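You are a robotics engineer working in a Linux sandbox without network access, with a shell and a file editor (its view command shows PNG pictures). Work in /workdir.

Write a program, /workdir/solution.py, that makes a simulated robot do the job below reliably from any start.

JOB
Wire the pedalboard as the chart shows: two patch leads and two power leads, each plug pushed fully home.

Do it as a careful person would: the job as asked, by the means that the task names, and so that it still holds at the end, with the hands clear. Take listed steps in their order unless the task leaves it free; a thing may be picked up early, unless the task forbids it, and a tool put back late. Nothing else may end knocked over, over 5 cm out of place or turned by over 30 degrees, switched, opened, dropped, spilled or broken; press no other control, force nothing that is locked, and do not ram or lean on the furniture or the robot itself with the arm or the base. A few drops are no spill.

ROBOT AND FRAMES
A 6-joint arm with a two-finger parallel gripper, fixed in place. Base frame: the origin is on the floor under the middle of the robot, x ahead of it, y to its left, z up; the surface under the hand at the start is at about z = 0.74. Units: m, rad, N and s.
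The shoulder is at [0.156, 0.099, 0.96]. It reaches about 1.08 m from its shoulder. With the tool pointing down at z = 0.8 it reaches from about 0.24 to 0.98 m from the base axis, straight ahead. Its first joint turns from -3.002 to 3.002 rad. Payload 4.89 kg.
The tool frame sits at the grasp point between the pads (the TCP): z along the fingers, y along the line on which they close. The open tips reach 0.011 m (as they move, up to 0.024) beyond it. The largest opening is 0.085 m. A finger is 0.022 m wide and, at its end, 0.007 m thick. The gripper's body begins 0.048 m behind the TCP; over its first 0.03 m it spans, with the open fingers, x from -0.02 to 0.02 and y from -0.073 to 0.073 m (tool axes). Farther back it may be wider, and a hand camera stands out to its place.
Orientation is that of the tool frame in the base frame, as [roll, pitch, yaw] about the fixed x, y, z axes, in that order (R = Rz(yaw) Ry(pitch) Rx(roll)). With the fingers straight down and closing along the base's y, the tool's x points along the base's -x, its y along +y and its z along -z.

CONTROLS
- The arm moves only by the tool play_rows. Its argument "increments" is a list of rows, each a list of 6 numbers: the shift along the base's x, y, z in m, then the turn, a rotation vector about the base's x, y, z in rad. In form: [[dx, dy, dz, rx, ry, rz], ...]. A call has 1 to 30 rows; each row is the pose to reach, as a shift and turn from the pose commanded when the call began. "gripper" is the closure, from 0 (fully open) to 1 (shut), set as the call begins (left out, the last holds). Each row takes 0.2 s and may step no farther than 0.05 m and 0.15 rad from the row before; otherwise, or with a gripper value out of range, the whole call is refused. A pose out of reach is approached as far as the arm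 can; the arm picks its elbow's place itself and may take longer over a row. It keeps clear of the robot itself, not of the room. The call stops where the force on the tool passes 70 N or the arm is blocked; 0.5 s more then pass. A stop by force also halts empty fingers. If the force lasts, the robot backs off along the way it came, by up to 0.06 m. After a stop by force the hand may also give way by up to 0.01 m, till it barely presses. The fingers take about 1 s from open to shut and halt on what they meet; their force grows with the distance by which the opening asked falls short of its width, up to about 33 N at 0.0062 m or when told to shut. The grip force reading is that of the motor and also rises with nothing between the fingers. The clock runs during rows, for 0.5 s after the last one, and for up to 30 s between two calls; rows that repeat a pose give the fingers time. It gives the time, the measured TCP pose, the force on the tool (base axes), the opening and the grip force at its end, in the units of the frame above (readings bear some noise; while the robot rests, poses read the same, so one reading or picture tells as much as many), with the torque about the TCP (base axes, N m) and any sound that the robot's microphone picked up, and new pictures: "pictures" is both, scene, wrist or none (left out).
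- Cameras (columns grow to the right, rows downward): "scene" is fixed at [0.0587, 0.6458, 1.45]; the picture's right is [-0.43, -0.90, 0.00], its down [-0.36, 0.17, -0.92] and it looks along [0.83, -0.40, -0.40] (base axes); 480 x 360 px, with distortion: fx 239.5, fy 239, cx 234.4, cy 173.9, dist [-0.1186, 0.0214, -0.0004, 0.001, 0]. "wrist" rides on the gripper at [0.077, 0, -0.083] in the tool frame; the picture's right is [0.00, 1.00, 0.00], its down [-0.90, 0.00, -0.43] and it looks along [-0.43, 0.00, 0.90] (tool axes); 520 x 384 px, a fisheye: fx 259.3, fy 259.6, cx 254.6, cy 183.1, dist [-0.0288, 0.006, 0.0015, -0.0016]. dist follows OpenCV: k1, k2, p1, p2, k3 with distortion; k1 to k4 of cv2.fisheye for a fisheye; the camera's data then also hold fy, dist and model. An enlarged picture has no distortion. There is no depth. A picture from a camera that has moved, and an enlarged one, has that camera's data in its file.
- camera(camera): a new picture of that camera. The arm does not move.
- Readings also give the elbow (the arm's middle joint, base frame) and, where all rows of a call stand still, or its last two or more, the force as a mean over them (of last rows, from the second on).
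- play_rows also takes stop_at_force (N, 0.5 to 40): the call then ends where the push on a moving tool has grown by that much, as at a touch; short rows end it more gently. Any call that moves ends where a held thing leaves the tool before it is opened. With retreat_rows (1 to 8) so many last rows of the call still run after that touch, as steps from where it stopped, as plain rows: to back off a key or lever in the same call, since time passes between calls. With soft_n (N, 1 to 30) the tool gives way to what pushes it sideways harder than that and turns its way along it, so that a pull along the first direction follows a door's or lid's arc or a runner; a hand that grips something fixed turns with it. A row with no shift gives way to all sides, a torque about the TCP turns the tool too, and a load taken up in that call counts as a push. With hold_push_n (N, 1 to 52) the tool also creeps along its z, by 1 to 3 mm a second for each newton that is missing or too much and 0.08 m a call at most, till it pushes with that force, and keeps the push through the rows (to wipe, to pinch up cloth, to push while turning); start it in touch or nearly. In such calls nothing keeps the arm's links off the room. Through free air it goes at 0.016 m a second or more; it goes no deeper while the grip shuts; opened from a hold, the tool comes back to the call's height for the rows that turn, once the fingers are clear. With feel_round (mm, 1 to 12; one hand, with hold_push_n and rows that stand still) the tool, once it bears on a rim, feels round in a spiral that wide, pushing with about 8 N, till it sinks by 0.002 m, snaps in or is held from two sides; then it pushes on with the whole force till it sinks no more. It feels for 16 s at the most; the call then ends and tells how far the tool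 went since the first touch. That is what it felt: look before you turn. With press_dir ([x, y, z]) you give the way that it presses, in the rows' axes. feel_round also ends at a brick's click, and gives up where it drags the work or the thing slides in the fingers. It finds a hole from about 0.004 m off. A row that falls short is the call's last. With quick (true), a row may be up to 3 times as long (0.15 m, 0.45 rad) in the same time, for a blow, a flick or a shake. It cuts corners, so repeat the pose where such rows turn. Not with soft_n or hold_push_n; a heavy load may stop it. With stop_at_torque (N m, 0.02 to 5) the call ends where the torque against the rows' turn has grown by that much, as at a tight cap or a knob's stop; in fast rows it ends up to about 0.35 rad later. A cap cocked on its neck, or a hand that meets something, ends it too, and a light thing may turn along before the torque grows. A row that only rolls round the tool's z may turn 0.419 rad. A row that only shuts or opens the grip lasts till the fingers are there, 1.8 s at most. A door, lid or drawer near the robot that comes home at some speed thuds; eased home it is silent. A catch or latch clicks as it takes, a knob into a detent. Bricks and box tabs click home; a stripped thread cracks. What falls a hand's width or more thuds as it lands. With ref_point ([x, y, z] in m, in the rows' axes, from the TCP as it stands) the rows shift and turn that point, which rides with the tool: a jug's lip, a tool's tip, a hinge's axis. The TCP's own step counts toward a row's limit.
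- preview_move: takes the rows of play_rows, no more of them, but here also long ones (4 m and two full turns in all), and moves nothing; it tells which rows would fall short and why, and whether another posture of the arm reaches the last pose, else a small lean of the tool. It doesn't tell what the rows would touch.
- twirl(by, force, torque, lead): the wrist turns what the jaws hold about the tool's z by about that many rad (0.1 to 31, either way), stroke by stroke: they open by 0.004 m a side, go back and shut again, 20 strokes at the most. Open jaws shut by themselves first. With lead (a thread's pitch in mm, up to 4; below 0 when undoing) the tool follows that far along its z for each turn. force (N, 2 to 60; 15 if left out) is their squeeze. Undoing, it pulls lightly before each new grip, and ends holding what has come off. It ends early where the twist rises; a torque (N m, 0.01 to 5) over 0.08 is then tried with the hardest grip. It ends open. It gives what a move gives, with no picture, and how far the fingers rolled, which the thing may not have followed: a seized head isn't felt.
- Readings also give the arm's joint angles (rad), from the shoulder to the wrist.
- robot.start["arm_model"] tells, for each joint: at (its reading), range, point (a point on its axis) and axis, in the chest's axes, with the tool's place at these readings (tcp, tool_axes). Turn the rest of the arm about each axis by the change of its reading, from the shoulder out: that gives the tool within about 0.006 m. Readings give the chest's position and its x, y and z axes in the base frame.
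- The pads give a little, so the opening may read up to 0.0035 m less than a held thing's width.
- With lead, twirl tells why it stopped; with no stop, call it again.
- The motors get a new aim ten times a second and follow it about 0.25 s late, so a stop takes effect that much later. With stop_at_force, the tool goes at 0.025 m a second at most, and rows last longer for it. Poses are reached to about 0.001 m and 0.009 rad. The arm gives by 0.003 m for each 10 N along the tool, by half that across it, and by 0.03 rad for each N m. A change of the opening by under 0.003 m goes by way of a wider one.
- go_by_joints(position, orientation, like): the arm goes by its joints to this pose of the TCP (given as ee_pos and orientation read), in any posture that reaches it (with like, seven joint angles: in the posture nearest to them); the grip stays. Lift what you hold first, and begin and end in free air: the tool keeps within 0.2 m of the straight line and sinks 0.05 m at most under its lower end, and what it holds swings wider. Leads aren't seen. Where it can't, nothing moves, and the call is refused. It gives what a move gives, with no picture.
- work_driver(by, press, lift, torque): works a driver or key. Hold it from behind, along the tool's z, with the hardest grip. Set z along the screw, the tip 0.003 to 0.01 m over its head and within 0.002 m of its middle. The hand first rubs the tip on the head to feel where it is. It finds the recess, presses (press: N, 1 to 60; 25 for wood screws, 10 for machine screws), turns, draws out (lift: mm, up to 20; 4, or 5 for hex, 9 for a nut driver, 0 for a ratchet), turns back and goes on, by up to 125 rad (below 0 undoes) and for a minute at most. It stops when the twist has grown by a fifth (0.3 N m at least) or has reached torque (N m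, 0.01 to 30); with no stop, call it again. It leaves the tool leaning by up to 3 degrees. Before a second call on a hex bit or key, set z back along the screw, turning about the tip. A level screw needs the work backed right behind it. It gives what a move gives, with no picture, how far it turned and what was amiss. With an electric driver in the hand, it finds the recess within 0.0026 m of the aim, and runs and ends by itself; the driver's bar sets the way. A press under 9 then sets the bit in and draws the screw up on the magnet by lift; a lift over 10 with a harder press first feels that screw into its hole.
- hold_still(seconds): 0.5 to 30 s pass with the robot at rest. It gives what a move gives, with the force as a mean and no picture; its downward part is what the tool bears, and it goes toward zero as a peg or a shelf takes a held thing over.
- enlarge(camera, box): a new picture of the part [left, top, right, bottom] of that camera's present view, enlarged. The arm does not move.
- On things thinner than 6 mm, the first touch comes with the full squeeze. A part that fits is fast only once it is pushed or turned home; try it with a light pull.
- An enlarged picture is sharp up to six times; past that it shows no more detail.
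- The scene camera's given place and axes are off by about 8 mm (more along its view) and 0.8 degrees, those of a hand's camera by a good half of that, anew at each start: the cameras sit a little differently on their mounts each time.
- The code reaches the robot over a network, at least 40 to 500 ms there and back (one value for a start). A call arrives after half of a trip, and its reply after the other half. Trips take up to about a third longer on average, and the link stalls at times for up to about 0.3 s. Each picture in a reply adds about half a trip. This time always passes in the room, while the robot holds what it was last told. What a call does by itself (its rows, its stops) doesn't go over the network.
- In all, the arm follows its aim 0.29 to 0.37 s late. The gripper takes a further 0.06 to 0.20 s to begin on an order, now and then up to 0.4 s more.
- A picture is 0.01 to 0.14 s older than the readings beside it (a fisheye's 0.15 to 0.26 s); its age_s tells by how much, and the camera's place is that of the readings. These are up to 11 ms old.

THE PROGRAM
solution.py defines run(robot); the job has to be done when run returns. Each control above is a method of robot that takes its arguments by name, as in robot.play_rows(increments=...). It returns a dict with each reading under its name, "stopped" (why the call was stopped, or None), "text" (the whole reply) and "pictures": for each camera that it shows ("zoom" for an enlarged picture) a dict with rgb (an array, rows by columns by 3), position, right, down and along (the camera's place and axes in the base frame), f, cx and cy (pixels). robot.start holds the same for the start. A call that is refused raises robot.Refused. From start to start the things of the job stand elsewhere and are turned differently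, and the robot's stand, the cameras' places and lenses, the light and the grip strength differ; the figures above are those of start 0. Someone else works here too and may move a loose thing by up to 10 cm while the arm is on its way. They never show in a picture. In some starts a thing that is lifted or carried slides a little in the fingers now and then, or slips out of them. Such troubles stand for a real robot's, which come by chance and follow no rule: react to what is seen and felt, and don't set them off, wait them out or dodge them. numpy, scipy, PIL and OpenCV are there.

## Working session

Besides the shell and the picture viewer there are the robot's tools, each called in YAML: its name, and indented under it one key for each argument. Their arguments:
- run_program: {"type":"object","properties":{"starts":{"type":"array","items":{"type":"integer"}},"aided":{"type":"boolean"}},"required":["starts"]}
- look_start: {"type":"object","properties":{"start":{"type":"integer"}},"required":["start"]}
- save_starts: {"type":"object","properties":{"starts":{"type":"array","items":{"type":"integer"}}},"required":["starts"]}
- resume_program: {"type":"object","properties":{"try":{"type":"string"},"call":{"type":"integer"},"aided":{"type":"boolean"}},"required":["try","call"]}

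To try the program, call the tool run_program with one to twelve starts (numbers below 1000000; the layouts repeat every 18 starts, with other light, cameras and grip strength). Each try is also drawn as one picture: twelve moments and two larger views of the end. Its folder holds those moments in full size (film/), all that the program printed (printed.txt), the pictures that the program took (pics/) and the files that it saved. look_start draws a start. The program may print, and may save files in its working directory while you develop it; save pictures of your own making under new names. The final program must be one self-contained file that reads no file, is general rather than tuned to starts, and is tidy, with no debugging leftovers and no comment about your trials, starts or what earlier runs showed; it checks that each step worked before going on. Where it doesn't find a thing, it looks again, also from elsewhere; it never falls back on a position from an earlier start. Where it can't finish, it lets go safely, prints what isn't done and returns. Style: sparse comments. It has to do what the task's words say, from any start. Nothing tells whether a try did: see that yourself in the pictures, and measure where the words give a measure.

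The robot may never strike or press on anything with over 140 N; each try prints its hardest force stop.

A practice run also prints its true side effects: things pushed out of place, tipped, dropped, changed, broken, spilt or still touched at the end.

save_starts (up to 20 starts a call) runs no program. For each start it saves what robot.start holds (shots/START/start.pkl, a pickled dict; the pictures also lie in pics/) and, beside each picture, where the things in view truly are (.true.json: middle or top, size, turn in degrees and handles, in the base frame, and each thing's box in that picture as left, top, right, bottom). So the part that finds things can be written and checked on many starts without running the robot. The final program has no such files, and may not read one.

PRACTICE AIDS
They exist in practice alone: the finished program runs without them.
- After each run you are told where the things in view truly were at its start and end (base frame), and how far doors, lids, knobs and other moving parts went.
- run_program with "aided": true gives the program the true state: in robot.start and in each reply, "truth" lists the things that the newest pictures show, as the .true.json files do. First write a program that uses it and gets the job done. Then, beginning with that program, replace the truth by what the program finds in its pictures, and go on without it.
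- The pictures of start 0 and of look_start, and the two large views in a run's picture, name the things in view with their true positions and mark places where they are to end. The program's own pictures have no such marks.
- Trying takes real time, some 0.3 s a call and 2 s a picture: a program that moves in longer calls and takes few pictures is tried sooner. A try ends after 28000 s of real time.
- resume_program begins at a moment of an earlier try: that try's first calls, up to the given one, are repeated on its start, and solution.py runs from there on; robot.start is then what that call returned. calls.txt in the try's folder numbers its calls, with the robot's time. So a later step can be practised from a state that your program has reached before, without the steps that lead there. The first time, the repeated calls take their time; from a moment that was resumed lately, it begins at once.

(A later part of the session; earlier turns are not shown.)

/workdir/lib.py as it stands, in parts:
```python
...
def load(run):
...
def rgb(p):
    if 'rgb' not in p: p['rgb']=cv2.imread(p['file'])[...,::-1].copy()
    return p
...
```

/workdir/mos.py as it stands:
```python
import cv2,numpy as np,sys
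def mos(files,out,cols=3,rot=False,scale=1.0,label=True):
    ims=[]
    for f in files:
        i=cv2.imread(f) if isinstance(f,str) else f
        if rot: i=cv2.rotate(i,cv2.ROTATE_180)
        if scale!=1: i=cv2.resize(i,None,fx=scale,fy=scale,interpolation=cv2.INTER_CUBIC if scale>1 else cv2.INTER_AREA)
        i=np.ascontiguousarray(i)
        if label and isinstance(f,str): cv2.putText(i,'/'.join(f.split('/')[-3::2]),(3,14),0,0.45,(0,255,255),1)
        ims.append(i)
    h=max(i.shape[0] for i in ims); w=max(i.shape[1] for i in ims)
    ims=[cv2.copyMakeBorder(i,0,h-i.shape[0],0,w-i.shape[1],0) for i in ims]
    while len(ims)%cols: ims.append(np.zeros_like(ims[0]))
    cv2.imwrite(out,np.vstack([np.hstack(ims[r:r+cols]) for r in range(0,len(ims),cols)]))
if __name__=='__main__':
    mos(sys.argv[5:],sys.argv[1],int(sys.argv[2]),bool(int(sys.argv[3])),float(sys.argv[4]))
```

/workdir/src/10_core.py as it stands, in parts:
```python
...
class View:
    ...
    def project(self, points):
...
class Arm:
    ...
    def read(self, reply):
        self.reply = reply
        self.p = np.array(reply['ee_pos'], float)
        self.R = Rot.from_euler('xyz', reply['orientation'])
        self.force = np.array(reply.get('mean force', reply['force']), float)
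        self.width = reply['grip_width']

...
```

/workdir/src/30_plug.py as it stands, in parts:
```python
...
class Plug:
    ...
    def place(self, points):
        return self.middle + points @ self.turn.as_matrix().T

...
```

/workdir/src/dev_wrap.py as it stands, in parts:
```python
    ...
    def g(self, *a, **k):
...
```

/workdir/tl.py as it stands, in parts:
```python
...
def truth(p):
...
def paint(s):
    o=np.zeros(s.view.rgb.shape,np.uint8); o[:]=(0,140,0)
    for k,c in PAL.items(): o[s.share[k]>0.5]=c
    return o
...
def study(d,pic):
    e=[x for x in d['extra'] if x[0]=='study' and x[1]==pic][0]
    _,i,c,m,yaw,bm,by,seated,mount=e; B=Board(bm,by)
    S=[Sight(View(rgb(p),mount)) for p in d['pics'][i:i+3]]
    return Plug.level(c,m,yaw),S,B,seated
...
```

```bash
cd /workdir; cat src/dev.py src/dev_wrap.py tl.py sv.py tr.sh; ls keep keep/010_start7 | head -40; nproc; free -g
```

```text
import pickle, time
class Spy:
    def __init__(s, robot):
        s._r = robot; s.start = robot.start; s.Refused = robot.Refused; s.log = []; s.tag = ''; s.n = 0
        s.truth = robot.start.get('truth'); s.txt = open('trace.txt', 'w'); s.extra = []; s.npic = 0
    def __getattr__(s, name):
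        f = getattr(s._r, name)
        def call(**kw):
            r = f(**kw); s.n += 1
            if r.get('truth'): s.truth = r['truth']
            e = {k: v for k, v in r.items() if k not in ('pictures', 'text')}
            e['pictures'] = {c: {k: v for k, v in p.items() if k != 'rgb'} for c, p in r.get('pictures', {}).items()}
            s.npic += len(e['pictures'])
            e.update(call=name, n=s.n, tag=s.tag, kw=kw, where=[f.function for f in __import__('inspect').stack(0)[1:6]]); s.log.append(e)
            o = {k: v for k, v in kw.items() if k != 'increments'}
            if 'ee_pos' in r:
                snd = [l for l in r['text'].split('\n') if any(w in l for w in ('sound', 'click', 'thud', 'heard'))]
                s.say(f"  #{s.n} {name[:4]}{len(kw.get('increments', []))} {e['where'][1:3]} {o or ''} t{r['t']} p{r['ee_pos']} F{r.get('mean force', r['force'])} w{r['grip_width']} {r['stopped'] or ''} {snd or ''}")
            else: s.say(f"  #{s.n} {name} pic{s.npic - 1} {e['where'][1:3]}")
            return r
        return call
    def say(s, *a):
        print(*a, file=s.txt, flush=True)
    def save(s): pickle.dump(dict(log=s.log, extra=s.extra), open('log.pkl', 'wb'))

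_run = run
def _hook(cls, name, after=None, tag=True):
    f = getattr(cls, name)
    def g(self, *a, **k):
        old = SPY.tag
        if tag: SPY.tag = name
        try: r = f(self, *a, **k)
        except Trouble as t:
            if not getattr(t, 'said', 0): SPY.say('!! TROUBLE', name, t, f'#{SPY.n}'); t.said = 1
            raise
        finally: SPY.tag = old
        if after: after(self, r, *a, **k)
        return r
    setattr(cls, name, g)
mm = lambda v: np.round(np.asarray(v, float) * 1e3, 1).tolist()
dg = lambda v: round(float(np.degrees(v)), 1)
def _pl(p, b): return f"{p.colour}(l{(p.middle - b.middle) @ b.left * 1e3:.0f} d{(b.middle - p.middle) @ b.inward * 1e3:.0f} z{(p.middle[2] - b.table) * 1e3:.1f} yaw{dg(p.yaw - b.yaw):.0f} pit{dg(p.pitch):.0f} s{getattr(p, 'score', 0):.1f})"
def _tr(p):
    T = [t for t in SPY.truth or [] if t['name'].startswith(p.colour) and 'plug' in t['name']]
    if not T: return ''
    c = p.at(p.kind.length / 2); t = min(T, key=lambda t: np.linalg.norm(c - t['centre']))
    return f"err{mm(p.turn.inv().apply(c - t['centre']))} {dg(wrap(p.yaw - np.radians(t['yaw'] + 90)))} tilt{t['tilt']}"
def _survey(j, r):
    SPY.extra.append(('mount', j.arm.mount, j.board.middle, j.board.yaw)); SPY.say('BOARD', j.board.middle.round(4), dg(j.board.yaw), mm(j.arm.mount)); SPY.b0 = j.board
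def _study(j, c, g):
    SPY.extra.append(('study', SPY.npic - 3, g.colour, g.middle, g.yaw, j.board.middle, j.board.yaw, dict(j.seated), j.arm.mount))
    SPY.say('STUDY', f'pic{SPY.npic - 3}', _pl(c.plug, j.board), _tr(c.plug), 'like', round(mean_likeness(c.sights, c.plug), 2), 'trace', len(c.cable), 'balls', len(c.balls))
def _plan(c, g, d):
    if g:
        loc = lambda v: np.round(Rot.from_euler('z', -g.yaw).apply(v)[:2] * 1e3).tolist()
        SPY.say('PLAN', 'FINAL' if g.final else 'TOW', f'along{g.along * 1e3:.0f} lean{dg(g.lean):.0f} bottom{(g.bottom - c.board.table) * 1e3:.1f} entry{loc(g.entry)} slide{loc(g.slide)} turn{dg(g.turn):.0f} cost{g.cost:.1f}')
        SPY.brief.append(c.plug.colour[0] + ('' if g.final else 'T') + ('e' if g.entry.any() else '') + ('s' if g.final and g.slide.any() else ''))
def _push(j, d, held, mouth):
    L = []
    for e in SPY.log[::-1]:
        if e['tag'] != 'push': break
        q = held.carried(np.array(e['ee_pos']), Rot.from_euler('xyz', e['orientation'])).at(0) - mouth; F = np.array(e.get('mean force', e['force']))
        L.append(f"{q @ j.board.inward * 1e3:.1f}:{-F @ j.board.inward:.1f}")
        if len(L) == 1: side = round(F @ j.board.left, 1), round(F[2], 1)
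    SPY.say('PUSH', *L[::-1], 'side', *side)
def _line(j, r, held, socket):
    SPY.extra.append(('pre', SPY.npic - 1, held.colour, held.middle, held.turn.as_quat(), j.arm.p, j.arm.R.as_quat()))
    SPY.say('LINEUP', f'pic{SPY.npic - 1}', socket, 'ring', mm(r[0] - j.board.socket(*socket)), 'slip', mm(r[1]), _tr(held.carried(j.arm.p, j.arm.R)), 'w', j.arm.width)
_hook(Job, 'survey', _survey); _hook(Job, 'study', _study); _hook(Clutter, 'plan', _plan); _hook(Job, 'push', _push); _hook(Job, 'line_up', _line)
_hook(Job, 'find', lambda j, r, *a: SPY.say('FIND', f'pic{SPY.npic - 1}', *[_pl(p, j.board) for p in r]))
_hook(Job, 'locate', lambda j, r: SPY.say('locate', mm(j.board.middle - SPY.b0.middle), dg(j.board.yaw - SPY.b0.yaw)))
_hook(Job, 'gap', lambda j, r, s: SPY.say('GAP', f'pic{SPY.npic - 1}', s, r if r is None else mm(r)))
_hook(Job, 'take', lambda j, r, *a: SPY.say('TAKE', j.arm.width))
_hook(Job, 'slide', lambda j, r, *a: r or SPY.say('!! slide stopped'))
for _n in ('attempt', 'put_back', 'put_down', 'press', 'make_sure', 'leave', 'carry'): _hook(Job, _n)
def run(robot):
    global SPY
    SPY = Spy(robot); SPY.brief = []
    try: _run(SPY)
    finally: SPY.save(); print(*SPY.brief)
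import sys; sys.path.insert(0,'/workdir')
from lib import *
from mos import mos
exec(code())
rad=np.radians
def runs(pat='keep/009_*'):
    for r in sorted(glob.glob(pat)):
        d=load(r); m=[e for e in d['extra'] if e[0]=='mount'][0]
        d['mount']=m[1]; d['board']=Board(m[2],m[3]); d['name']=r.split('/')[-1]
        yield d
def truth(p):
    out=[]
    for t in p['e'].get('truth') or []:
        if 'plug' not in t['name']: continue
        c=t['name'].split()[0]; k=LEADS[c][0]; yaw=rad(t['yaw']+90)
        m=np.array(t['centre'])+heading(yaw)*(k.length/2-k.middle)
        if m[2]<0.748: m[2]=0.74+k.half
        out.append(Plug.level(c,m,yaw))
    return out
PAL=dict(wood=(110,110,110),yellow=(0,255,255),orange=(0,128,255),white=(255,255,255),purple=(255,0,160),black=(0,0,0))
def paint(s):
    o=np.zeros(s.view.rgb.shape,np.uint8); o[:]=(0,140,0)
    for k,c in PAL.items(): o[s.share[k]>0.5]=c
    return o
def wood_of(d):
    return wood_colour(View(rgb(d['pics'][0]),d['mount']),d['board'])
def study(d,pic):
    e=[x for x in d['extra'] if x[0]=='study' and x[1]==pic][0]
    _,i,c,m,yaw,bm,by,seated,mount=e; B=Board(bm,by)
    S=[Sight(View(rgb(p),mount)) for p in d['pics'][i:i+3]]
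    return Plug.level(c,m,yaw),S,B,seated
def draw(cl,grip=None,R=0.075,px=0.0004,k=0):
    B=cl.board; m=cl.plug.middle; g=np.arange(-R,R,px)
    grid=m-g[:,None,None]*B.inward-g[None,:,None]*B.left
    im=np.ascontiguousarray(cl.sights[k].view.sample(grid).astype(np.uint8)[...,::-1])
    uv=lambda p:(int(round((R-(p-m)@B.left)/px)),int(round((R-(p-m)@B.inward)/px)))
    for b,a in zip(cl.balls,cl.along):
        h=(b[2]-B.table)/0.04
        col=(0,170,0) if np.isfinite(a) else (int(255*max(0,1-2*h)),0,int(255*min(1,2*h)))
        cv2.circle(im,uv(b[:3]),1,col,-1)
    for p in cl.cable: cv2.circle(im,uv(p),2,(255,255,0),-1)
    if grip:
        for off,col in ((grip.entry,(0,255,255)),(0*UP,(255,255,255)),(grip.entry+grip.slide,(0,255,0))):
            t=grip.turn if col==(0,255,0) else 0
            pts=[uv(grip.point+off+a*.011*heading(grip.yaw+t)+b*(grip.opening/2+.007)*heading(grip.yaw+t+np.pi/2)) for a,b in((1,1),(1,-1),(-1,-1),(-1,1))]
            cv2.polylines(im,[np.array(pts)],True,col,1)
        cv2.putText(im,f"{'F' if grip.final else 'T'} {grip.cost:.1f} z{(m[2]-B.table)*1e3:.1f}",(3,14),0,.5,(0,0,0),1)
    return im
from tl import *
import time
ims=[]
for a in sys.argv[1:]:
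    r,L=a.split(':'); d=load('keep/'+r)
    for i in map(int,L.split(',')):
        g,S,B,se=study(d,i); t=time.time(); p=measure_plug(g,S,B.table); t1=time.time(); cl=Clutter(p,S,B,se); t2=time.time(); gr=cl.plan(lambda:0)
        im=draw(cl,gr); cv2.putText(im,str(i),(3,34),0,.5,(0,0,0),1); ims.append(im)
print(round(t1-t,1),round(t2-t1,1),round(time.time()-t2,1))
mos(ims,'v/a.png',4)
#!/bin/bash
for r in "$@"; do echo "== $r"; grep -v '^  #' $r/trace.txt | cut -c1-200; done
keep:
009_start0
009_start13
009_start15
009_start16
009_start5
009_start7
010_start13
010_start7

keep/010_start7:
calls.txt
film
film.png
log.pkl
pics
printed.txt
solution.py
trace.txt
2
               total        used        free      shared  buff/cache   available
Mem:               3           0           3           0           0           3
Swap:              0           0           0
```

```bash
cd /workdir; ./tr.sh keep/010_start7 | cut -c1-220 | grep -v "^ *locate" | head -150
```

```text
== keep/010_start7
BOARD [0.9077 0.0268 0.7812] 0.9 [-2.0, -0.4, -1.3, -2.7, 5.4, 0.2]
FIND pic8 yellow(l129 d67 z6.7 yaw-11 pit-0 s1.3) yellow(l51 d88 z6.7 yaw-11 pit-0 s1.2)
STUDY pic9 yellow(l128 d69 z6.7 yaw-15 pit-0 s0.0) err[-0.4, 0.2, -0.3] 0.1 tilt90 like 1.13 trace 16 balls 1767
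PLAN FINAL along48 lean12 bottom0.8 entry[0.0, 0.0] slide[0.0, 0.0] turn0 cost0.0
TAKE 0.0132
LINEUP pic13 ('fuzz', 'OUT') ring [-0.0, 0.1, 0.4] slip 0.4 err[-0.1, -0.3, 0.4] -0.3 tilt90 w 0.0132
PUSH -2.8:0.1 2.6:-0.2 5.9:-0.2 11.8:3.1 18.5:4.8 27.2:9.1 28.2:8.6 30.2:7.8 30.6:9.3 30.6:12.7 30.7:17.8 side -0.4 3.3
GAP pic16 ('fuzz', 'OUT') -0.6
FIND pic17 yellow(l40 d80 z6.7 yaw-31 pit-0 s1.1)
STUDY pic18 yellow(l39 d80 z6.7 yaw-25 pit-0 s0.0) err[-0.5, 0.4, 0.4] 0.6 tilt90 like 1.22 trace 26 balls 2743
PLAN TOW along58 lean0 bottom5.4 entry[0.0, 16.0] slide[-74.0, 31.0] turn25 cost13.0
TAKE 0.0132
FIND pic22 yellow(l58 d117 z6.7 yaw-51 pit-0 s1.2)
STUDY pic23 yellow(l58 d118 z6.7 yaw-48 pit-0 s0.0) err[0.2, -0.1, 0.4] -0.3 tilt90 like 1.17 trace 22 balls 3476
PLAN TOW along15 lean0 bottom0.8 entry[0.0, 0.0] slide[15.0, 37.0] turn0 cost8.3
TAKE 0.0061
FIND pic27 yellow(l64 d86 z6.7 yaw-31 pit-0 s1.2)
STUDY pic28 yellow(l64 d85 z6.7 yaw-29 pit-0 s0.0) err[-0.6, 0.4, 0.4] 0.6 tilt88 like 1.16 trace 26 balls 2581
PLAN TOW along36 lean0 bottom0.8 entry[0.0, 0.0] slide[7.0, -7.0] turn29 cost7.7
TAKE 0.014
FIND pic32 yellow(l49 d78 z6.7 yaw-21 pit-0 s1.1)
STUDY pic33 yellow(l48 d78 z6.7 yaw-24 pit-0 s0.0) err[-0.8, -0.6, 0.4] 1.1 tilt90 like 1.2 trace 26 balls 2435
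PLAN FINAL along48 lean12 bottom0.8 entry[-0.0, 12.0] slide[0.0, 0.0] turn0 cost2.9
TAKE 0.0143
LINEUP pic37 ('chorus', 'IN') ring [0.0, -0.2, 0.2] slip 0.9 err[-0.2, -0.5, -0.0] -0.3 tilt90 w 0.0143
PUSH -3.2:-0.2 2.5:0.0 5.2:1.0 12.1:1.7 19.0:3.4 27.3:9.0 28.6:8.8 30.7:9.1 31.6:10.0 31.6:12.7 31.5:16.0 31.6:20.0 side -0.4 1.5
GAP pic40 ('chorus', 'IN') -0.8
FIND pic41 orange(l-65 d110 z6.7 yaw-31 pit-0 s1.4) orange(l-133 d152 z6.7 yaw-31 pit-0 s1.4)
STUDY pic42 orange(l-66 d112 z6.7 yaw-31 pit-0 s0.0) err[-0.2, -0.3, 0.4] 0.1 tilt90 like 1.23 trace 20 balls 3681
PLAN TOW along47 lean0 bottom5.4 entry[0.0, 0.0] slide[-8.0, -18.0] turn0 cost6.7
TAKE 0.0132
FIND pic46 orange(l-134 d151 z6.7 yaw-31 pit-0 s1.4) orange(l-77 d127 z6.7 yaw-31 pit-0 s1.3)
STUDY pic47 orange(l-78 d127 z6.7 yaw-33 pit-0 s0.0) err[-0.8, -0.0, 0.4] -0.3 tilt90 like 1.2 trace 21 balls 2630
PLAN TOW along36 lean0 bottom5.4 entry[-0.0, 4.0] slide[0.0, 30.0] turn0 cost8.4
TAKE 0.0133
FIND pic51 orange(l-134 d150 z6.7 yaw-31 pit-0 s1.4) orange(l-50 d108 z6.7 yaw-31 pit-0 s1.3)
STUDY pic52 orange(l-50 d108 z6.7 yaw-29 pit-0 s0.0) err[-0.2, -0.1, 0.4] 0.3 tilt90 like 1.16 trace 20 balls 3483
PLAN TOW along58 lean0 bottom5.4 entry[0.0, 0.0] slide[0.0, -20.0] turn0 cost6.7
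TAKE 0.0129
FIND pic56 orange(l-68 d116 z6.7 yaw-31 pit-0 s1.4) orange(l-133 d152 z6.7 yaw-31 pit-0 s1.4)
STUDY pic57 orange(l-67 d117 z6.7 yaw-29 pit-0 s0.0) err[-1.2, -0.1, 0.4] -0.4 tilt90 like 1.17 trace 20 balls 3597
PLAN TOW along47 lean0 bottom5.4 entry[0.0, 0.0] slide[-8.0, -18.0] turn0 cost6.9
TAKE 0.0131
FIND pic61 orange(l-134 d150 z6.7 yaw-31 pit-0 s1.5) orange(l-81 d131 z6.7 yaw-31 pit-0 s1.3)
STUDY pic62 orange(l-80 d132 z6.7 yaw-33 pit-0 s0.0) err[-0.9, -0.2, 0.4] 0.6 tilt90 like 1.16 trace 21 balls 2182
PLAN TOW along15 lean0 bottom0.8 entry[0.0, 0.0] slide[0.0, 40.0] turn0 cost9.9
TAKE 0.006
FIND pic66 orange(l-47 d110 z6.7 yaw-31 pit-0 s1.4) orange(l-135 d151 z6.7 yaw-31 pit-0 s1.4)
STUDY pic67 orange(l-47 d111 z6.7 yaw-30 pit-0 s0.0) err[-0.5, -0.4, 0.4] 0.3 tilt89 like 1.18 trace 18 balls 3552
PLAN TOW along36 lean0 bottom5.4 entry[0.0, 0.0] slide[0.0, -20.0] turn0 cost7.2
TAKE 0.0131
FIND pic71 orange(l-135 d150 z6.7 yaw-31 pit-0 s1.4) orange(l-66 d119 z6.7 yaw-31 pit-0 s1.3)
STUDY pic72 orange(l-65 d120 z6.7 yaw-30 pit-0 s0.0) err[-0.6, -0.4, 0.4] 0.2 tilt90 like 1.15 trace 21 balls 3354
PLAN TOW along15 lean0 bottom0.8 entry[0.0, 0.0] slide[4.0, -9.0] turn30 cost7.9
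TAKE 0.0062
FIND pic76 orange(l-139 d154 z6.7 yaw-11 pit-0 s1.5) orange(l-83 d124 z6.7 yaw-11 pit-0 s1.2)
STUDY pic77 orange(l-83 d127 z6.7 yaw-16 pit-0 s0.0) err[-1.1, -0.3, 0.4] 0.6 tilt90 like 1.19 trace 18 balls 2576
PLAN FINAL along48 lean12 bottom0.8 entry[0.0, 0.0] slide[0.0, 0.0] turn0 cost1.3
TAKE 0.0134
LINEUP pic81 ('chorus', 'OUT') ring [-0.0, 0.1, 0.1] slip 0.2 err[-0.3, -0.1, 1.1] -0.1 tilt90 w 0.0134
PUSH -2.6:0.2 1.9:0.2 5.7:-0.1 12.2:3.5 18.5:5.0 27.5:9.1 28.2:9.2 29.8:9.1 30.6:9.5 30.6:15.5 30.7:18.4 side 0.0 1.3
GAP pic84 ('chorus', 'OUT') -0.7
FIND pic85 orange(l-139 d147 z6.7 yaw-31 pit-0 s1.2)
STUDY pic86 orange(l-139 d152 z6.7 yaw-33 pit-0 s0.0) err[-0.5, 0.3, 0.4] 0.4 tilt90 like 1.01 trace 21 balls 1113
PLAN TOW along112 lean0 bottom0.4 entry[0.0, 0.0] slide[-40.0, 31.0] turn0 cost10.4
TAKE 0.0038
FIND pic89 orange(l-105 d161 z6.7 yaw-71 pit-0 s1.4)
STUDY pic90 orange(l-103 d163 z6.7 yaw-71 pit-0 s0.0) err[-0.6, -1.0, 0.4] 0.4 tilt90 like 1.08 trace 17 balls 942
PLAN TOW along15 lean0 bottom0.8 entry[0.0, 0.0] slide[-11.0, 28.0] turn0 cost8.4
TAKE 0.0057
FIND pic94 orange(l-87 d141 z6.7 yaw-61 pit-0 s1.4)
STUDY pic95 orange(l-87 d141 z6.7 yaw-62 pit-0 s0.0) err[-1.2, -0.0, 0.4] 0.5 tilt90 like 1.12 trace 20 balls 1398
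PLAN TOW along47 lean0 bottom5.4 entry[0.0, 0.0] slide[-21.0, -21.0] turn0 cost7.8
TAKE 0.0134
FIND pic99 orange(l-87 d166 z6.7 yaw-71 pit-0 s1.4)
STUDY pic100 orange(l-85 d167 z6.7 yaw-69 pit-0 s0.0) err[-0.7, -0.5, 0.4] 0.7 tilt90 like 1.06 trace 18 balls 1010
PLAN TOW along15 lean0 bottom0.8 entry[0.0, 0.0] slide[0.0, 20.0] turn0 cost8.9
TAKE 0.0059
FIND pic104 orange(l-79 d148 z6.7 yaw-71 pit-0 s1.1)
STUDY pic105 orange(l-79 d148 z6.7 yaw-66 pit-0 s0.0) err[-0.8, -0.1, 0.4] 0.7 tilt89 like 1.09 trace 17 balls 1248
PLAN TOW along58 lean0 bottom5.4 entry[0.0, 0.0] slide[-21.0, -21.0] turn0 cost7.7
TAKE 0.0137
FIND pic109 orange(l-72 d175 z6.7 yaw-71 pit-0 s1.4)
STUDY pic110 orange(l-72 d175 z6.7 yaw-72 pit-0 s0.0) err[-0.9, -0.9, 0.4] 0.4 tilt88 like 1.05 trace 17 balls 969
PLAN TOW along88 lean0 bottom4.0 entry[0.0, 0.0] slide[7.0, 7.0] turn36 cost9.1
TAKE 0.0038
FIND pic113 orange(l-86 d152 z6.7 yaw-61 pit-0 s1.4)
STUDY pic114 orange(l-86 d153 z6.7 yaw-63 pit-0 s0.0) err[-0.8, -0.2, 0.4] 0.2 tilt90 like 1.13 trace 20 balls 1073
PLAN TOW along117 lean0 bottom0.4 entry[0.0, 0.0] slide[-22.0, -20.0] turn0 cost13.2
TAKE 0.0036
FIND pic117 orange(l-87 d189 z6.7 yaw-81 pit-0 s1.4)
STUDY pic118 orange(l-85 d190 z6.7 yaw-80 pit-0 s0.0) err[-0.5, -0.5, 0.4] 0.7 tilt90 like 0.99 trace 17 balls 904
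PLAN TOW along58 lean0 bottom5.4 entry[-8.0, 0.0] slide[-7.0, 7.0] turn40 cost8.1
TAKE 0.0132
FIND pic122 orange(l-80 d178 z6.7 yaw-71 pit-0 s1.3)
STUDY pic123 orange(l-78 d180 z6.7 yaw-74 pit-0 s0.0) err[-0.5, -0.8, 0.4] 0.3 tilt90 like 1.02 trace 16 balls 950
PLAN TOW along89 lean0 bottom0.4 entry[0.0, 0.0] slide[0.0, 0.0] turn37 cost9.5
TAKE 0.0037
FIND pic126 white(l128 d83 z5.6 yaw19 pit0 s1.4) white(l11 d70 z5.6 yaw-1 pit0 s1.2)
STUDY pic127 white(l9 d73 z8.5 yaw-1 pit-3 s0.0) err[-1.0, -0.0, 3.2] 0.2 tilt90 like 1.25 trace 17 balls 2395
PLAN FINAL along24 lean12 bottom3.8 entry[-0.0, -8.0] slide[0.0, 0.0] turn0 cost1.0
TAKE 0.0113
LINEUP pic131 ('supply', 'A') ring [0.0, -0.4, 0.1] slip -2.1 err[-1.3, -0.1, 2.9] -0.2 tilt93 w 0.0113
PUSH -2.5:0.1 0.9:4.9 4.9:7.1 6.4:12.8 6.4:14.4 6.5:17.7 side -1.6 2.9
!! TROUBLE press the white plug would not go into ('supply', 'A') #457
FIND pic134 white(l128 d82 z5.6 yaw39 pit0 s1.3) white(l1 d69 z5.6 yaw-1 pit0 s1.2)
STUDY pic135 white(l2 d72 z8.3 yaw2 pit-2 s0.0) err[-1.0, 0.6, 2.9] 0.2 tilt90 like 1.41 trace 16 balls 2189
PLAN FINAL along24 lean12 bottom3.6 entry[0.0, 0.0] slide[0.0, 0.0] turn0 cost1.0
TAKE 0.0114
LINEUP pic139 ('supply', 'A') ring [0.0, -0.3, 0.2] slip -1.8 err[-1.5, 0.1, 3.4] -0.1 tilt93 w 0.0114
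PUSH -3.1:0.3 0.8:4.2 4.3:7.7 6.1:10.0 6.2:14.7 6.3:18.2 side -0.2 3.3
!! TROUBLE press the white plug would not go into ('supply', 'A') #488
FIND pic142 white(l125 d83 z5.6 yaw39 pit0 s1.5) white(l3 d68 z5.6 yaw9 pit0 s1.2)
STUDY pic143 white(l1 d71 z8.6 yaw6 pit-2 s0.0) err[-1.5, -0.2, 3.4] 0.5 tilt90 like 1.36 trace 17 balls 2184
PLAN FINAL along24 lean12 bottom3.9 entry[0.0, 0.0] slide[0.0, 0.0] turn0 cost1.3
TAKE 0.0113
LINEUP pic147 ('supply', 'A') ring [0.0, -0.5, -0.1] slip -3.1 err[-2.1, 0.2, 4.3] 0.1 tilt93 w 0.0113
PUSH -3.9:0.4 0.1:7.7 3.1:9.1 side -0.3 1.4
!! TROUBLE press the white plug would not go into ('supply', 'A') #516
FIND pic150 white(l126 d81 z5.6 yaw39 pit0 s1.6) white(l2 d69 z5.6 yaw9 pit0 s1.4)
STUDY pic151 white(l1 d71 z8.4 yaw8 pit-1 s0.0) err[-0.7, 0.4, 3.2] 0.2 tilt90 like 1.4 trace 17 balls 2431
PLAN FINAL along24 lean12 bottom3.7 entry[-0.0, -4.0] slide[0.0, 0.0] turn0 cost1.2
TAKE 0.011
LINEUP pic155 ('supply', 'A') ring [0.0, -0.2, 0.2] slip -2.2 err[-1.6, 0.2, 3.5] 1.2 tilt91 w 0.011
PUSH -3.1:0.2 1.3:5.5 3.7:7.5 6.3:9.2 6.4:13.6 6.5:17.8 side -0.5 2.4
!! TROUBLE press the white plug would not go into ('supply', 'A') #547
FIND pic158 white(l124 d81 z5.6 yaw39 pit0 s1.6) white(l-2 d67 z5.6 yaw9 pit0 s1.5)
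STUDY pic159 white(l-2 d69 z8.3 yaw10 pit-1 s0.0) err[-0.9, 0.2, 3.2] 0.3 tilt90 like 1.44 trace 16 balls 2286
PLAN FINAL along24 lean20 bottom3.5 entry[0.0, 0.0] slide[0.0, 0.0] turn0 cost2.7
TAKE 0.0112
LINEUP pic163 ('supply', 'A') ring [0.0, -0.1, -0.2] slip -2.3 err[-2.6, 0.2, 3.2] -0.2 tilt90 w 0.0112
PUSH -3.9:3.5 -3.6:20.8 side 0.7 3.3
!! TROUBLE press the white plug would not go into ('supply', 'A') #574
FIND pic166 white(l125 d81 z5.6 yaw39 pit0 s1.5) white(l-1 d66 z5.6 yaw9 pit0 s1.2)
STUDY pic167 white(l-3 d68 z7.9 yaw12 pit-1 s0.0) err[-0.7, 0.5, 2.6] 0.4 tilt90 like 1.45 trace 17 balls 2152
PLAN FINAL along24 lean12 bottom3.2 entry[0.0, 0.0] slide[0.0, 0.0] turn0 cost0.3
TAKE 0.0111
LINEUP pic171 ('supply', 'A') ring [0.0, -0.3, 0.1] slip -1.5 err[-2.0, -0.2, 2.6] -1.0 tilt91 w 0.0111
PUSH -2.8:-0.1 1.0:4.5 3.9:6.7 6.8:10.2 6.8:12.0 6.8:14.5 7.0:21.9 side -0.2 3.2
!! TROUBLE press the white plug would not go into ('supply', 'A') #606
FIND pic174 white(l123 d81 z5.6 yaw39 pit0 s1.6) white(l-4 d65 z5.6 yaw9 pit0 s1.1)
STUDY pic175 white(l-3 d67 z8.1 yaw14 pit-2 s0.0) err[-0.6, 0.3, 2.8] 0.0 tilt90 like 1.43 trace 16 balls 2282
PLAN FINAL along24 lean12 bottom3.4 entry[0.0, 0.0] slide[0.0, 0.0] turn0 cost2.9
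TAKE 0.0111
LINEUP pic179 ('supply', 'A') ring [0.0, -0.3, 0.1] slip -1.7 err[-1.6, 0.3, 3.1] -1.1 tilt92 w 0.0111
PUSH -3.2:-0.2 0.9:4.5 2.5:9.4 side 0.2 1.5
!! TROUBLE press the white plug would not go into ('supply', 'A') #634
FIND pic182 white(l122 d81 z5.6 yaw39 pit0 s1.5) white(l-3 d64 z5.6 yaw19 pit0 s1.1)
STUDY pic183 white(l-4 d66 z5.6 yaw16 pit0 s0.0) err[-0.7, -0.0, 1.2] 0.8 tilt90 like 1.43 trace 16 balls 2246
```

```bash
cd /workdir; ./tr.sh keep/010_start7 | cut -c1-170 | grep -v "^ *locate" | tail -n +151 | grep -v FIND
```

```text
PLAN FINAL along28 lean12 bottom0.8 entry[0.0, 0.0] slide[0.0, 0.0] turn0 cost1.1
TAKE 0.0111
LINEUP pic187 ('supply', 'A') ring [0.0, -0.5, -0.2] slip -1.1 err[-0.4, -0.5, 1.1] -0.4 tilt90 w 0.0111
PUSH -3.2:-0.2 1.5:2.3 4.2:5.6 7.1:5.9 8.5:5.9 9.0:9.4 9.0:10.7 9.1:18.1 side -1.2 3.0
GAP pic190 ('supply', 'A') 0.0
STUDY pic192 white(l123 d83 z8.3 yaw37 pit-0 s0.0) err[-0.1, 0.7, 3.1] 0.7 tilt90 like 1.48 trace 26 balls 2140
PLAN TOW along16 lean0 bottom5.4 entry[-8.0, -4.0] slide[-28.0, 28.0] turn0 cost8.3
!! TROUBLE take the white plug was not caught cleanly #688
STUDY pic199 white(l122 d81 z7.9 yaw40 pit0 s0.0) err[-1.1, 0.7, 2.6] 0.5 tilt90 like 1.46 trace 26 balls 2080
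PLAN TOW along22 lean0 bottom5.4 entry[0.0, -4.0] slide[-28.0, 28.0] turn-20 cost9.0
TAKE 0.0092
STUDY pic204 white(l124 d115 z7.9 yaw46 pit0 s0.0) err[-0.4, 0.8, 2.7] 0.7 tilt90 like 1.54 trace 24 balls 2441
PLAN TOW along29 lean0 bottom5.4 entry[0.0, 0.0] slide[11.0, -28.0] turn-23 cost8.1
TAKE 0.0112
STUDY pic209 white(l111 d84 z8.0 yaw34 pit-0 s0.0) err[-0.7, 0.4, 2.7] 1.1 tilt90 like 1.51 trace 26 balls 2235
PLAN TOW along29 lean0 bottom5.4 entry[0.0, 0.0] slide[-21.0, 21.0] turn0 cost7.0
TAKE 0.0113
STUDY pic214 white(l119 d110 z7.7 yaw42 pit0 s0.0) err[-0.1, 0.7, 2.5] 1.2 tilt90 like 1.53 trace 23 balls 2432
PLAN TOW along16 lean0 bottom5.4 entry[0.0, 0.0] slide[-8.0, 18.0] turn0 cost13.0
!! TROUBLE take the white plug was not caught cleanly #754
STUDY pic221 white(l118 d106 z8.4 yaw46 pit1 s0.0) err[-0.6, 1.2, 3.1] 0.5 tilt90 like 1.52 trace 24 balls 2637
PLAN FINAL along28 lean21 bottom3.5 entry[0.0, 0.0] slide[0.0, 0.0] turn0 cost4.6
!! TROUBLE take the white plug was not caught cleanly #772
STUDY pic228 white(l117 d101 z5.6 yaw44 pit0 s0.0) err[0.0, -0.3, 0.4] 0.1 tilt90 like 1.47 trace 25 balls 2489
PLAN TOW along107 lean0 bottom0.4 entry[0.0, 8.0] slide[-23.0, 19.0] turn0 cost16.4
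TAKE 0.0026
STUDY pic232 white(l117 d128 z8.4 yaw44 pit-1 s0.0) err[-0.2, 0.9, 3.2] 0.2 tilt90 like 1.5 trace 23 balls 1911
PLAN TOW along22 lean0 bottom5.4 entry[0.0, 0.0] slide[28.0, -28.0] turn-44 cost10.6
!! TROUBLE take the white plug was not caught cleanly #805
STUDY pic239 white(l116 d126 z7.9 yaw45 pit0 s0.0) err[-1.1, 0.3, 2.8] 1.1 tilt90 like 1.49 trace 23 balls 2110
PLAN TOW along122 lean0 bottom0.4 entry[-0.0, 4.0] slide[-73.0, 33.0] turn0 cost15.3
TAKE 0.0026
!! slide stopped
STUDY pic243 purple(l-127 d59 z5.6 yaw13 pit0 s0.0) err[-0.2, -0.5, 0.4] 0.3 tilt90 like 1.36 trace 17 balls 1934
PLAN FINAL along24 lean12 bottom0.8 entry[0.0, 0.0] slide[0.0, 0.0] turn0 cost0.0
TAKE 0.0113
LINEUP pic247 ('supply', 'B') ring [0.0, -0.0, -0.1] slip -0.5 err[-0.3, -0.3, 0.7] 0.3 tilt91 w 0.0113
PUSH -2.6:-0.2 2.5:1.8 4.6:6.5 7.6:5.8 9.0:5.7 9.2:9.2 9.2:10.5 9.2:15.0 9.2:18.2 side 0.4 1.4
GAP pic250 ('supply', 'B') -0.1
STUDY pic252 purple(l-202 d47 z5.6 yaw-18 pit-0 s0.0) err[-0.2, -0.3, 0.4] -0.4 tilt90 like 1.38 trace 18 balls 356
PLAN FINAL along24 lean12 bottom0.8 entry[0.0, 0.0] slide[0.0, 0.0] turn0 cost0.0
TAKE 0.0111
LINEUP pic256 ('delay', '9V') ring [0.0, -0.2, -0.0] slip -0.6 err[-0.2, -0.1, 0.3] -0.1 tilt90 w 0.0111
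PUSH -3.0:-0.0 1.9:1.7 4.5:5.6 8.0:6.0 9.0:5.7 9.3:7.8 9.4:10.7 9.7:14.6 11.4:12.6 13.2:12.6 14.7:11.9 side -2.2 -1.1
GAP pic259 ('delay', '9V') 0.0
GAP pic262 ('fuzz', 'OUT') -0.1
GAP pic263 ('chorus', 'IN') -0.2
GAP pic264 ('chorus', 'OUT') -0.1
GAP pic265 ('supply', 'A') 1.7
PUSH 8.0:5.8 8.4:6.3 9.2:8.2 9.1:11.1 9.2:14.1 9.3:17.7 side -0.2 1.5
GAP pic268 ('supply', 'A') 0.1
GAP pic269 ('supply', 'B') 0.0
GAP pic270 ('delay', '9V') 0.2
STUDY pic272 orange(l-88 d51 z6.7 yaw-18 pit-0 s0.0) err[-0.3, 0.8, 0.3] 0.5 tilt90 like 1.16 trace 17 balls 1620
PLAN TOW along97 lean0 bottom0.4 entry[0.0, 0.0] slide[-10.0, 0.0] turn18 cost14.9
TAKE 0.0037
STUDY pic276 orange(l-76 d54 z6.7 yaw-11 pit-0 s0.0) err[-0.1, 0.5, 0.3] 0.4 tilt90 like 1.0 trace 17 balls 1750
PLAN FINAL along56 lean12 bottom0.8 entry[-16.0, 8.0] slide[-9.0, 4.0] turn0 cost13.1
TAKE 0.014
LINEUP pic280 ('delay', 'IN') ring [0.0, -0.3, 0.1] slip 0.3 err[-0.5, -0.4, 0.9] -0.2 tilt90 w 0.0135
PUSH -2.5:-0.1 1.8:-0.3 5.1:0.9 11.9:3.1 18.7:5.2 27.1:9.0 28.3:8.2 29.3:9.2 30.5:11.1 30.5:14.4 32.1:13.8 33.3:13.3 33.3:13.9 side -1.6 -0.1
GAP pic283 ('delay', 'IN') -0.4
STUDY pic285 white(l81 d223 z8.4 yaw83 pit-0 s0.0) err[-0.6, 0.3, 3.1] -0.0 tilt90 like 1.6 trace 18 balls 672
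PLAN FINAL along24 lean12 bottom3.6 entry[0.0, 0.0] slide[0.0, 0.0] turn0 cost0.0
TAKE 0.011
LINEUP pic289 ('chorus', '9V') ring [0.0, -0.1, 0.2] slip -1.1 err[-2.2, -0.4, 3.3] -1.4 tilt90 w 0.011
PUSH -2.5:-0.0 -0.4:9.9 side -0.6 3.6
!! TROUBLE press the white plug would not go into ('chorus', '9V') #994
STUDY pic293 white(l80 d222 z8.4 yaw84 pit0 s0.0) err[-0.6, 0.3, 3.0] 0.8 tilt90 like 1.62 trace 18 balls 715
PLAN TOW along70 lean0 bottom0.4 entry[0.0, 0.0] slide[0.0, 0.0] turn-42 cost8.7
TAKE 0.0022
STUDY pic297 white(l44 d251 z8.4 yaw102 pit2 s0.0) err[-0.3, 0.5, 3.0] 1.3 tilt90 like 1.53 trace 17 balls 646
PLAN FINAL along24 lean14 bottom3.5 entry[0.0, 0.0] slide[0.0, 0.0] turn0 cost9.0
TAKE 0.0111
LINEUP pic301 ('chorus', '9V') ring [0.0, -0.3, 0.2] slip -0.6 err[-2.4, -0.3, 3.5] 0.3 tilt88 w 0.0111
PUSH -3.3:0.1 -1.1:11.9 side -1.0 2.7
!! TROUBLE press the white plug would not go into ('chorus', '9V') #1037
STUDY pic305 white(l45 d249 z8.0 yaw102 pit2 s0.0) err[-0.0, 0.4, 2.5] 1.4 tilt90 like 1.54 trace 17 balls 625
PLAN FINAL along24 lean14 bottom3.1 entry[0.0, 0.0] slide[0.0, 0.0] turn0 cost0.4
TAKE 0.0114
LINEUP pic309 ('chorus', '9V') ring [0.0, -0.4, 0.3] slip 0.1 err[-2.1, 0.4, 2.8] 0.3 tilt88 w 0.0114
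PUSH -2.8:-0.2 1.4:3.8 3.7:7.2 7.9:6.0 8.2:7.4 8.2:10.5 8.3:14.6 8.3:18.0 side -0.3 3.4
GAP pic312 ('chorus', '9V') 0.0
GAP pic315 ('fuzz', 'OUT') 0.0
GAP pic316 ('chorus', 'IN') -0.1
GAP pic317 ('chorus', 'OUT') -0.1
GAP pic318 ('supply', 'B') 0.2
GAP pic319 ('delay', '9V') 0.1
GAP pic320 ('supply', 'A') 0.1
GAP pic321 ('delay', 'IN') -0.3
GAP pic322 ('chorus', '9V') 0.0
```

```bash
cd /workdir; python3 sv.py 010_start7:18,23,28,42,47,52,86,90,95,100,127,135
```

```text
Traceback (most recent call last):
  File "/workdir/sv.py", line 7, in <module>
    g,S,B,se=study(d,i); t=time.time(); p=measure_plug(g,S,B.table); t1=time.time(); cl=Clutter(p,S,B,se); t2=time.time(); gr=cl.plan(lambda:0)
                                                                                        ~~~~~~~^^^^^^^^^^
  File "<string>", line 652, in __init__
AttributeError: 'NoneType' object has no attribute 'kind'
```

```bash
cd /workdir; cat lib.py mos.py; ls keep/010_start7/pics | wc -l; ls keep/010_start7/pics | head -30; ls keep/010_start7/pics | tail; du -sh keep runs; df -h /workdir | tail -1
```

```text
import glob,pickle,os,cv2,numpy as np
def load(run):
    d=pickle.load(open(run+'/log.pkl','rb'))
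    files=sorted(f for f in glob.glob(run+'/pics/*.png') if not os.path.basename(f).startswith('000_'))
    k=0; pics=[]
    for e in d['log']:
        for c,p in sorted(e['pictures'].items()):
            p['file']=files[k]; k+=1; p['e']=e; pics.append(p)
    d['pics']=pics
    return d
def rgb(p):
    if 'rgb' not in p: p['rgb']=cv2.imread(p['file'])[...,::-1].copy()
    return p
def code(*names):
    return '\n'.join(open(f).read() for f in sorted(glob.glob('/workdir/src/[0-9]*.py')) if not names or any(n in f for n in names))
import cv2,numpy as np,sys
def mos(files,out,cols=3,rot=False,scale=1.0,label=True):
    ims=[]
    for f in files:
        i=cv2.imread(f) if isinstance(f,str) else f
        if rot: i=cv2.rotate(i,cv2.ROTATE_180)
        if scale!=1: i=cv2.resize(i,None,fx=scale,fy=scale,interpolation=cv2.INTER_CUBIC if scale>1 else cv2.INTER_AREA)
        i=np.ascontiguousarray(i)
        if label and isinstance(f,str): cv2.putText(i,'/'.join(f.split('/')[-3::2]),(3,14),0,0.45,(0,255,255),1)
        ims.append(i)
    h=max(i.shape[0] for i in ims); w=max(i.shape[1] for i in ims)
    ims=[cv2.copyMakeBorder(i,0,h-i.shape[0],0,w-i.shape[1],0) for i in ims]
    while len(ims)%cols: ims.append(np.zeros_like(ims[0]))
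    cv2.imwrite(out,np.vstack([np.hstack(ims[r:r+cols]) for r in range(0,len(ims),cols)]))
if __name__=='__main__':
    mos(sys.argv[5:],sys.argv[1],int(sys.argv[2]),bool(int(sys.argv[3])),float(sys.argv[4]))
650
000_scene.json
000_scene.png
000_wrist.json
000_wrist.png
002_wrist.json
002_wrist.png
006_zoom.json
006_zoom.png
009_zoom.json
009_zoom.png
013_zoom.json
013_zoom.png
017_zoom.json
017_zoom.png
020_zoom.json
020_zoom.png
024_zoom.json
024_zoom.png
026_zoom.json
026_zoom.png
029_zoom.json
029_zoom.png
031_zoom.json
031_zoom.png
034_zoom.json
034_zoom.png
036_zoom.json
036_zoom.png
039_zoom.json
039_zoom.png
984_zoom.json
984_zoom.png
986_zoom.json
986_zoom.png
988_zoom.json
988_zoom.png
990_zoom.json
990_zoom.png
992_zoom.json
992_zoom.png
285M	keep
343M	runs
/dev/vda        252G  2.3G   79G   3% /
```

```bash
cd /workdir; python3 - <<'E'
s=open('lib.py').read()
s=s.replace("""if not os.path.basename(f).startswith('000_'))""","""if not os.path.basename(f).startswith('000_')); files.sort(key=lambda f:(int(os.path.basename(f).split('_')[0]),f))""")
open('lib.py','w').write(s)
E
python3 sv.py 010_start7:18,23,28,42,47,52,86,90,95,100,127,192
```

```text
1.8 0.8 0.9
```

View /workdir/v/a.png

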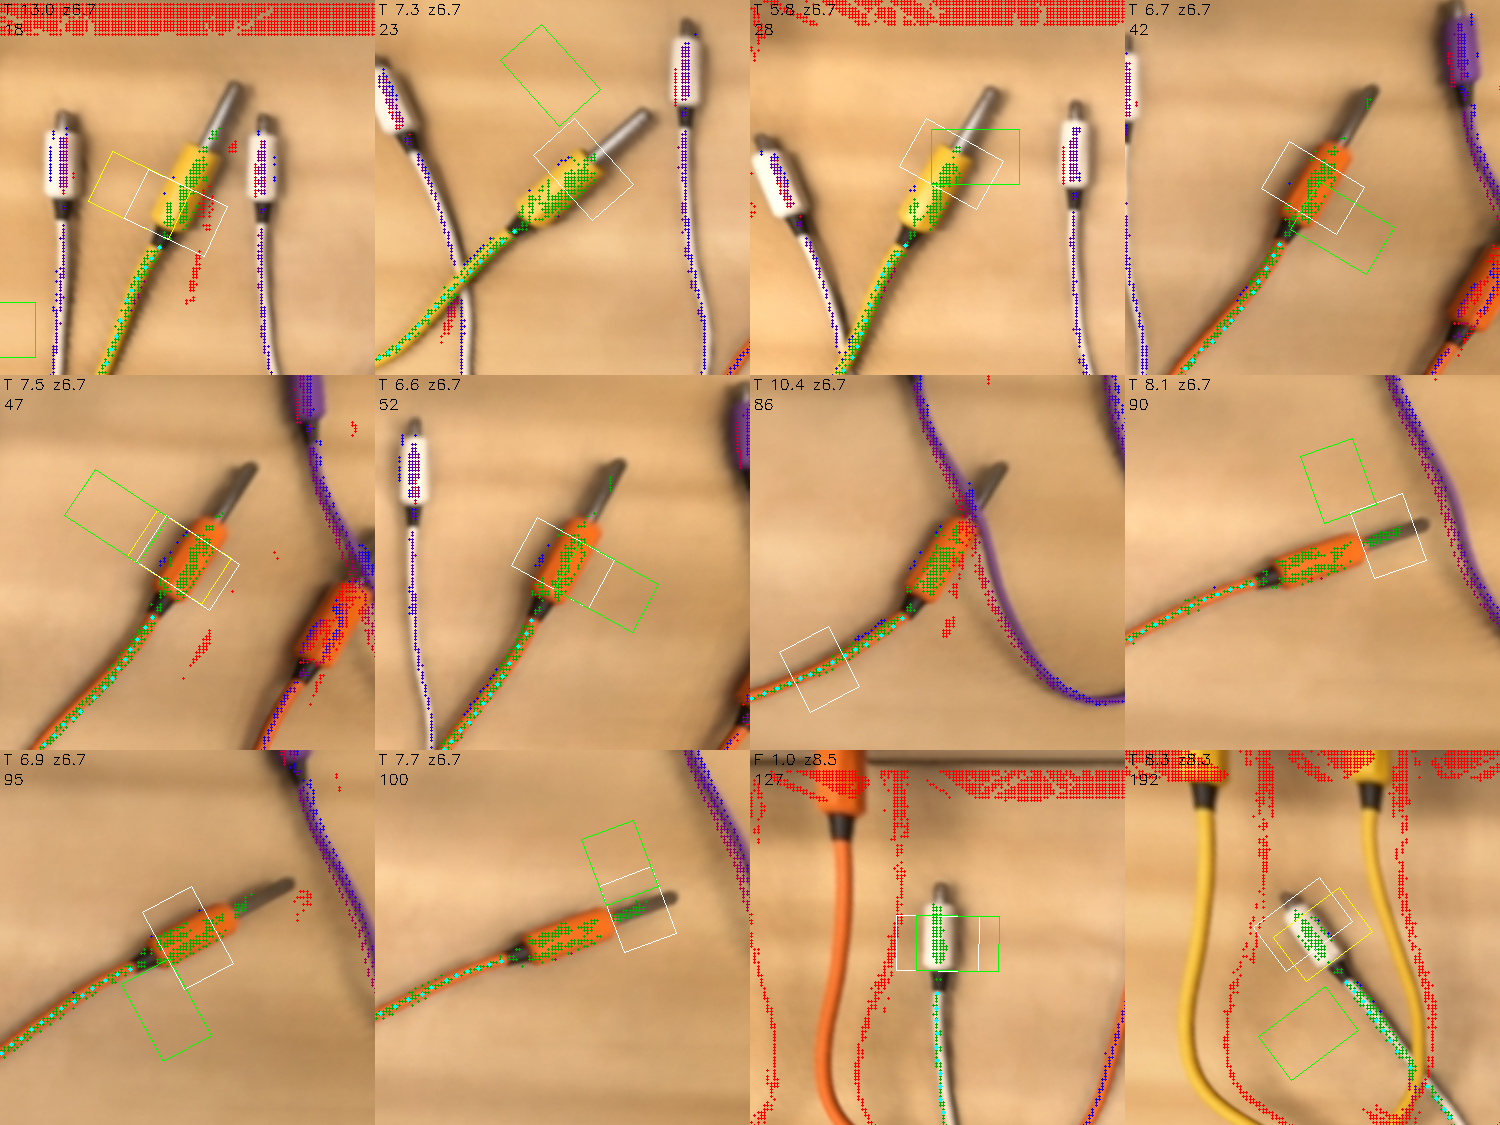

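```bash
cd /workdir; cat > w1.py <<'E'
from tl import *
ims=[]
for r,i in (('010_start7',127),('010_start7',293),('010_start7',52)):
    d=load('keep/'+r); g,S,B,se=study(d,i)
    T=min([t for t in truth(d['pics'][i]) if t.colour==g.colour],key=lambda t:np.linalg.norm(t.middle-g.middle))
    row=[];row2=[]
    for s in S:
        c=s.view.project(T.middle).astype(int); R=62
        sl=np.s_[c[1]-R:c[1]+R,c[0]-R:c[0]+R]
        a=cv2.resize(s.view.rgb[sl][...,::-1],None,fx=2,fy=2,interpolation=cv2.INTER_CUBIC); b=cv2.resize(paint(s)[sl],None,fx=2,fy=2,interpolation=cv2.INTER_NEAREST)
        o=(s.view.project(T.place(T.kind.parts['body']))-c+R+.5)*2-.5; h=cv2.convexHull(o.astype(np.float32)).astype(int)
        cv2.polylines(b,[h],True,(0,0,255),1)
        row.append(a);row2.append(b)
    ims+=row+row2
print(s.view.rgb.shape)
mos(ims,'v/a.png',6)
E
python3 w1.py
```

```text
(520, 520, 3)
```

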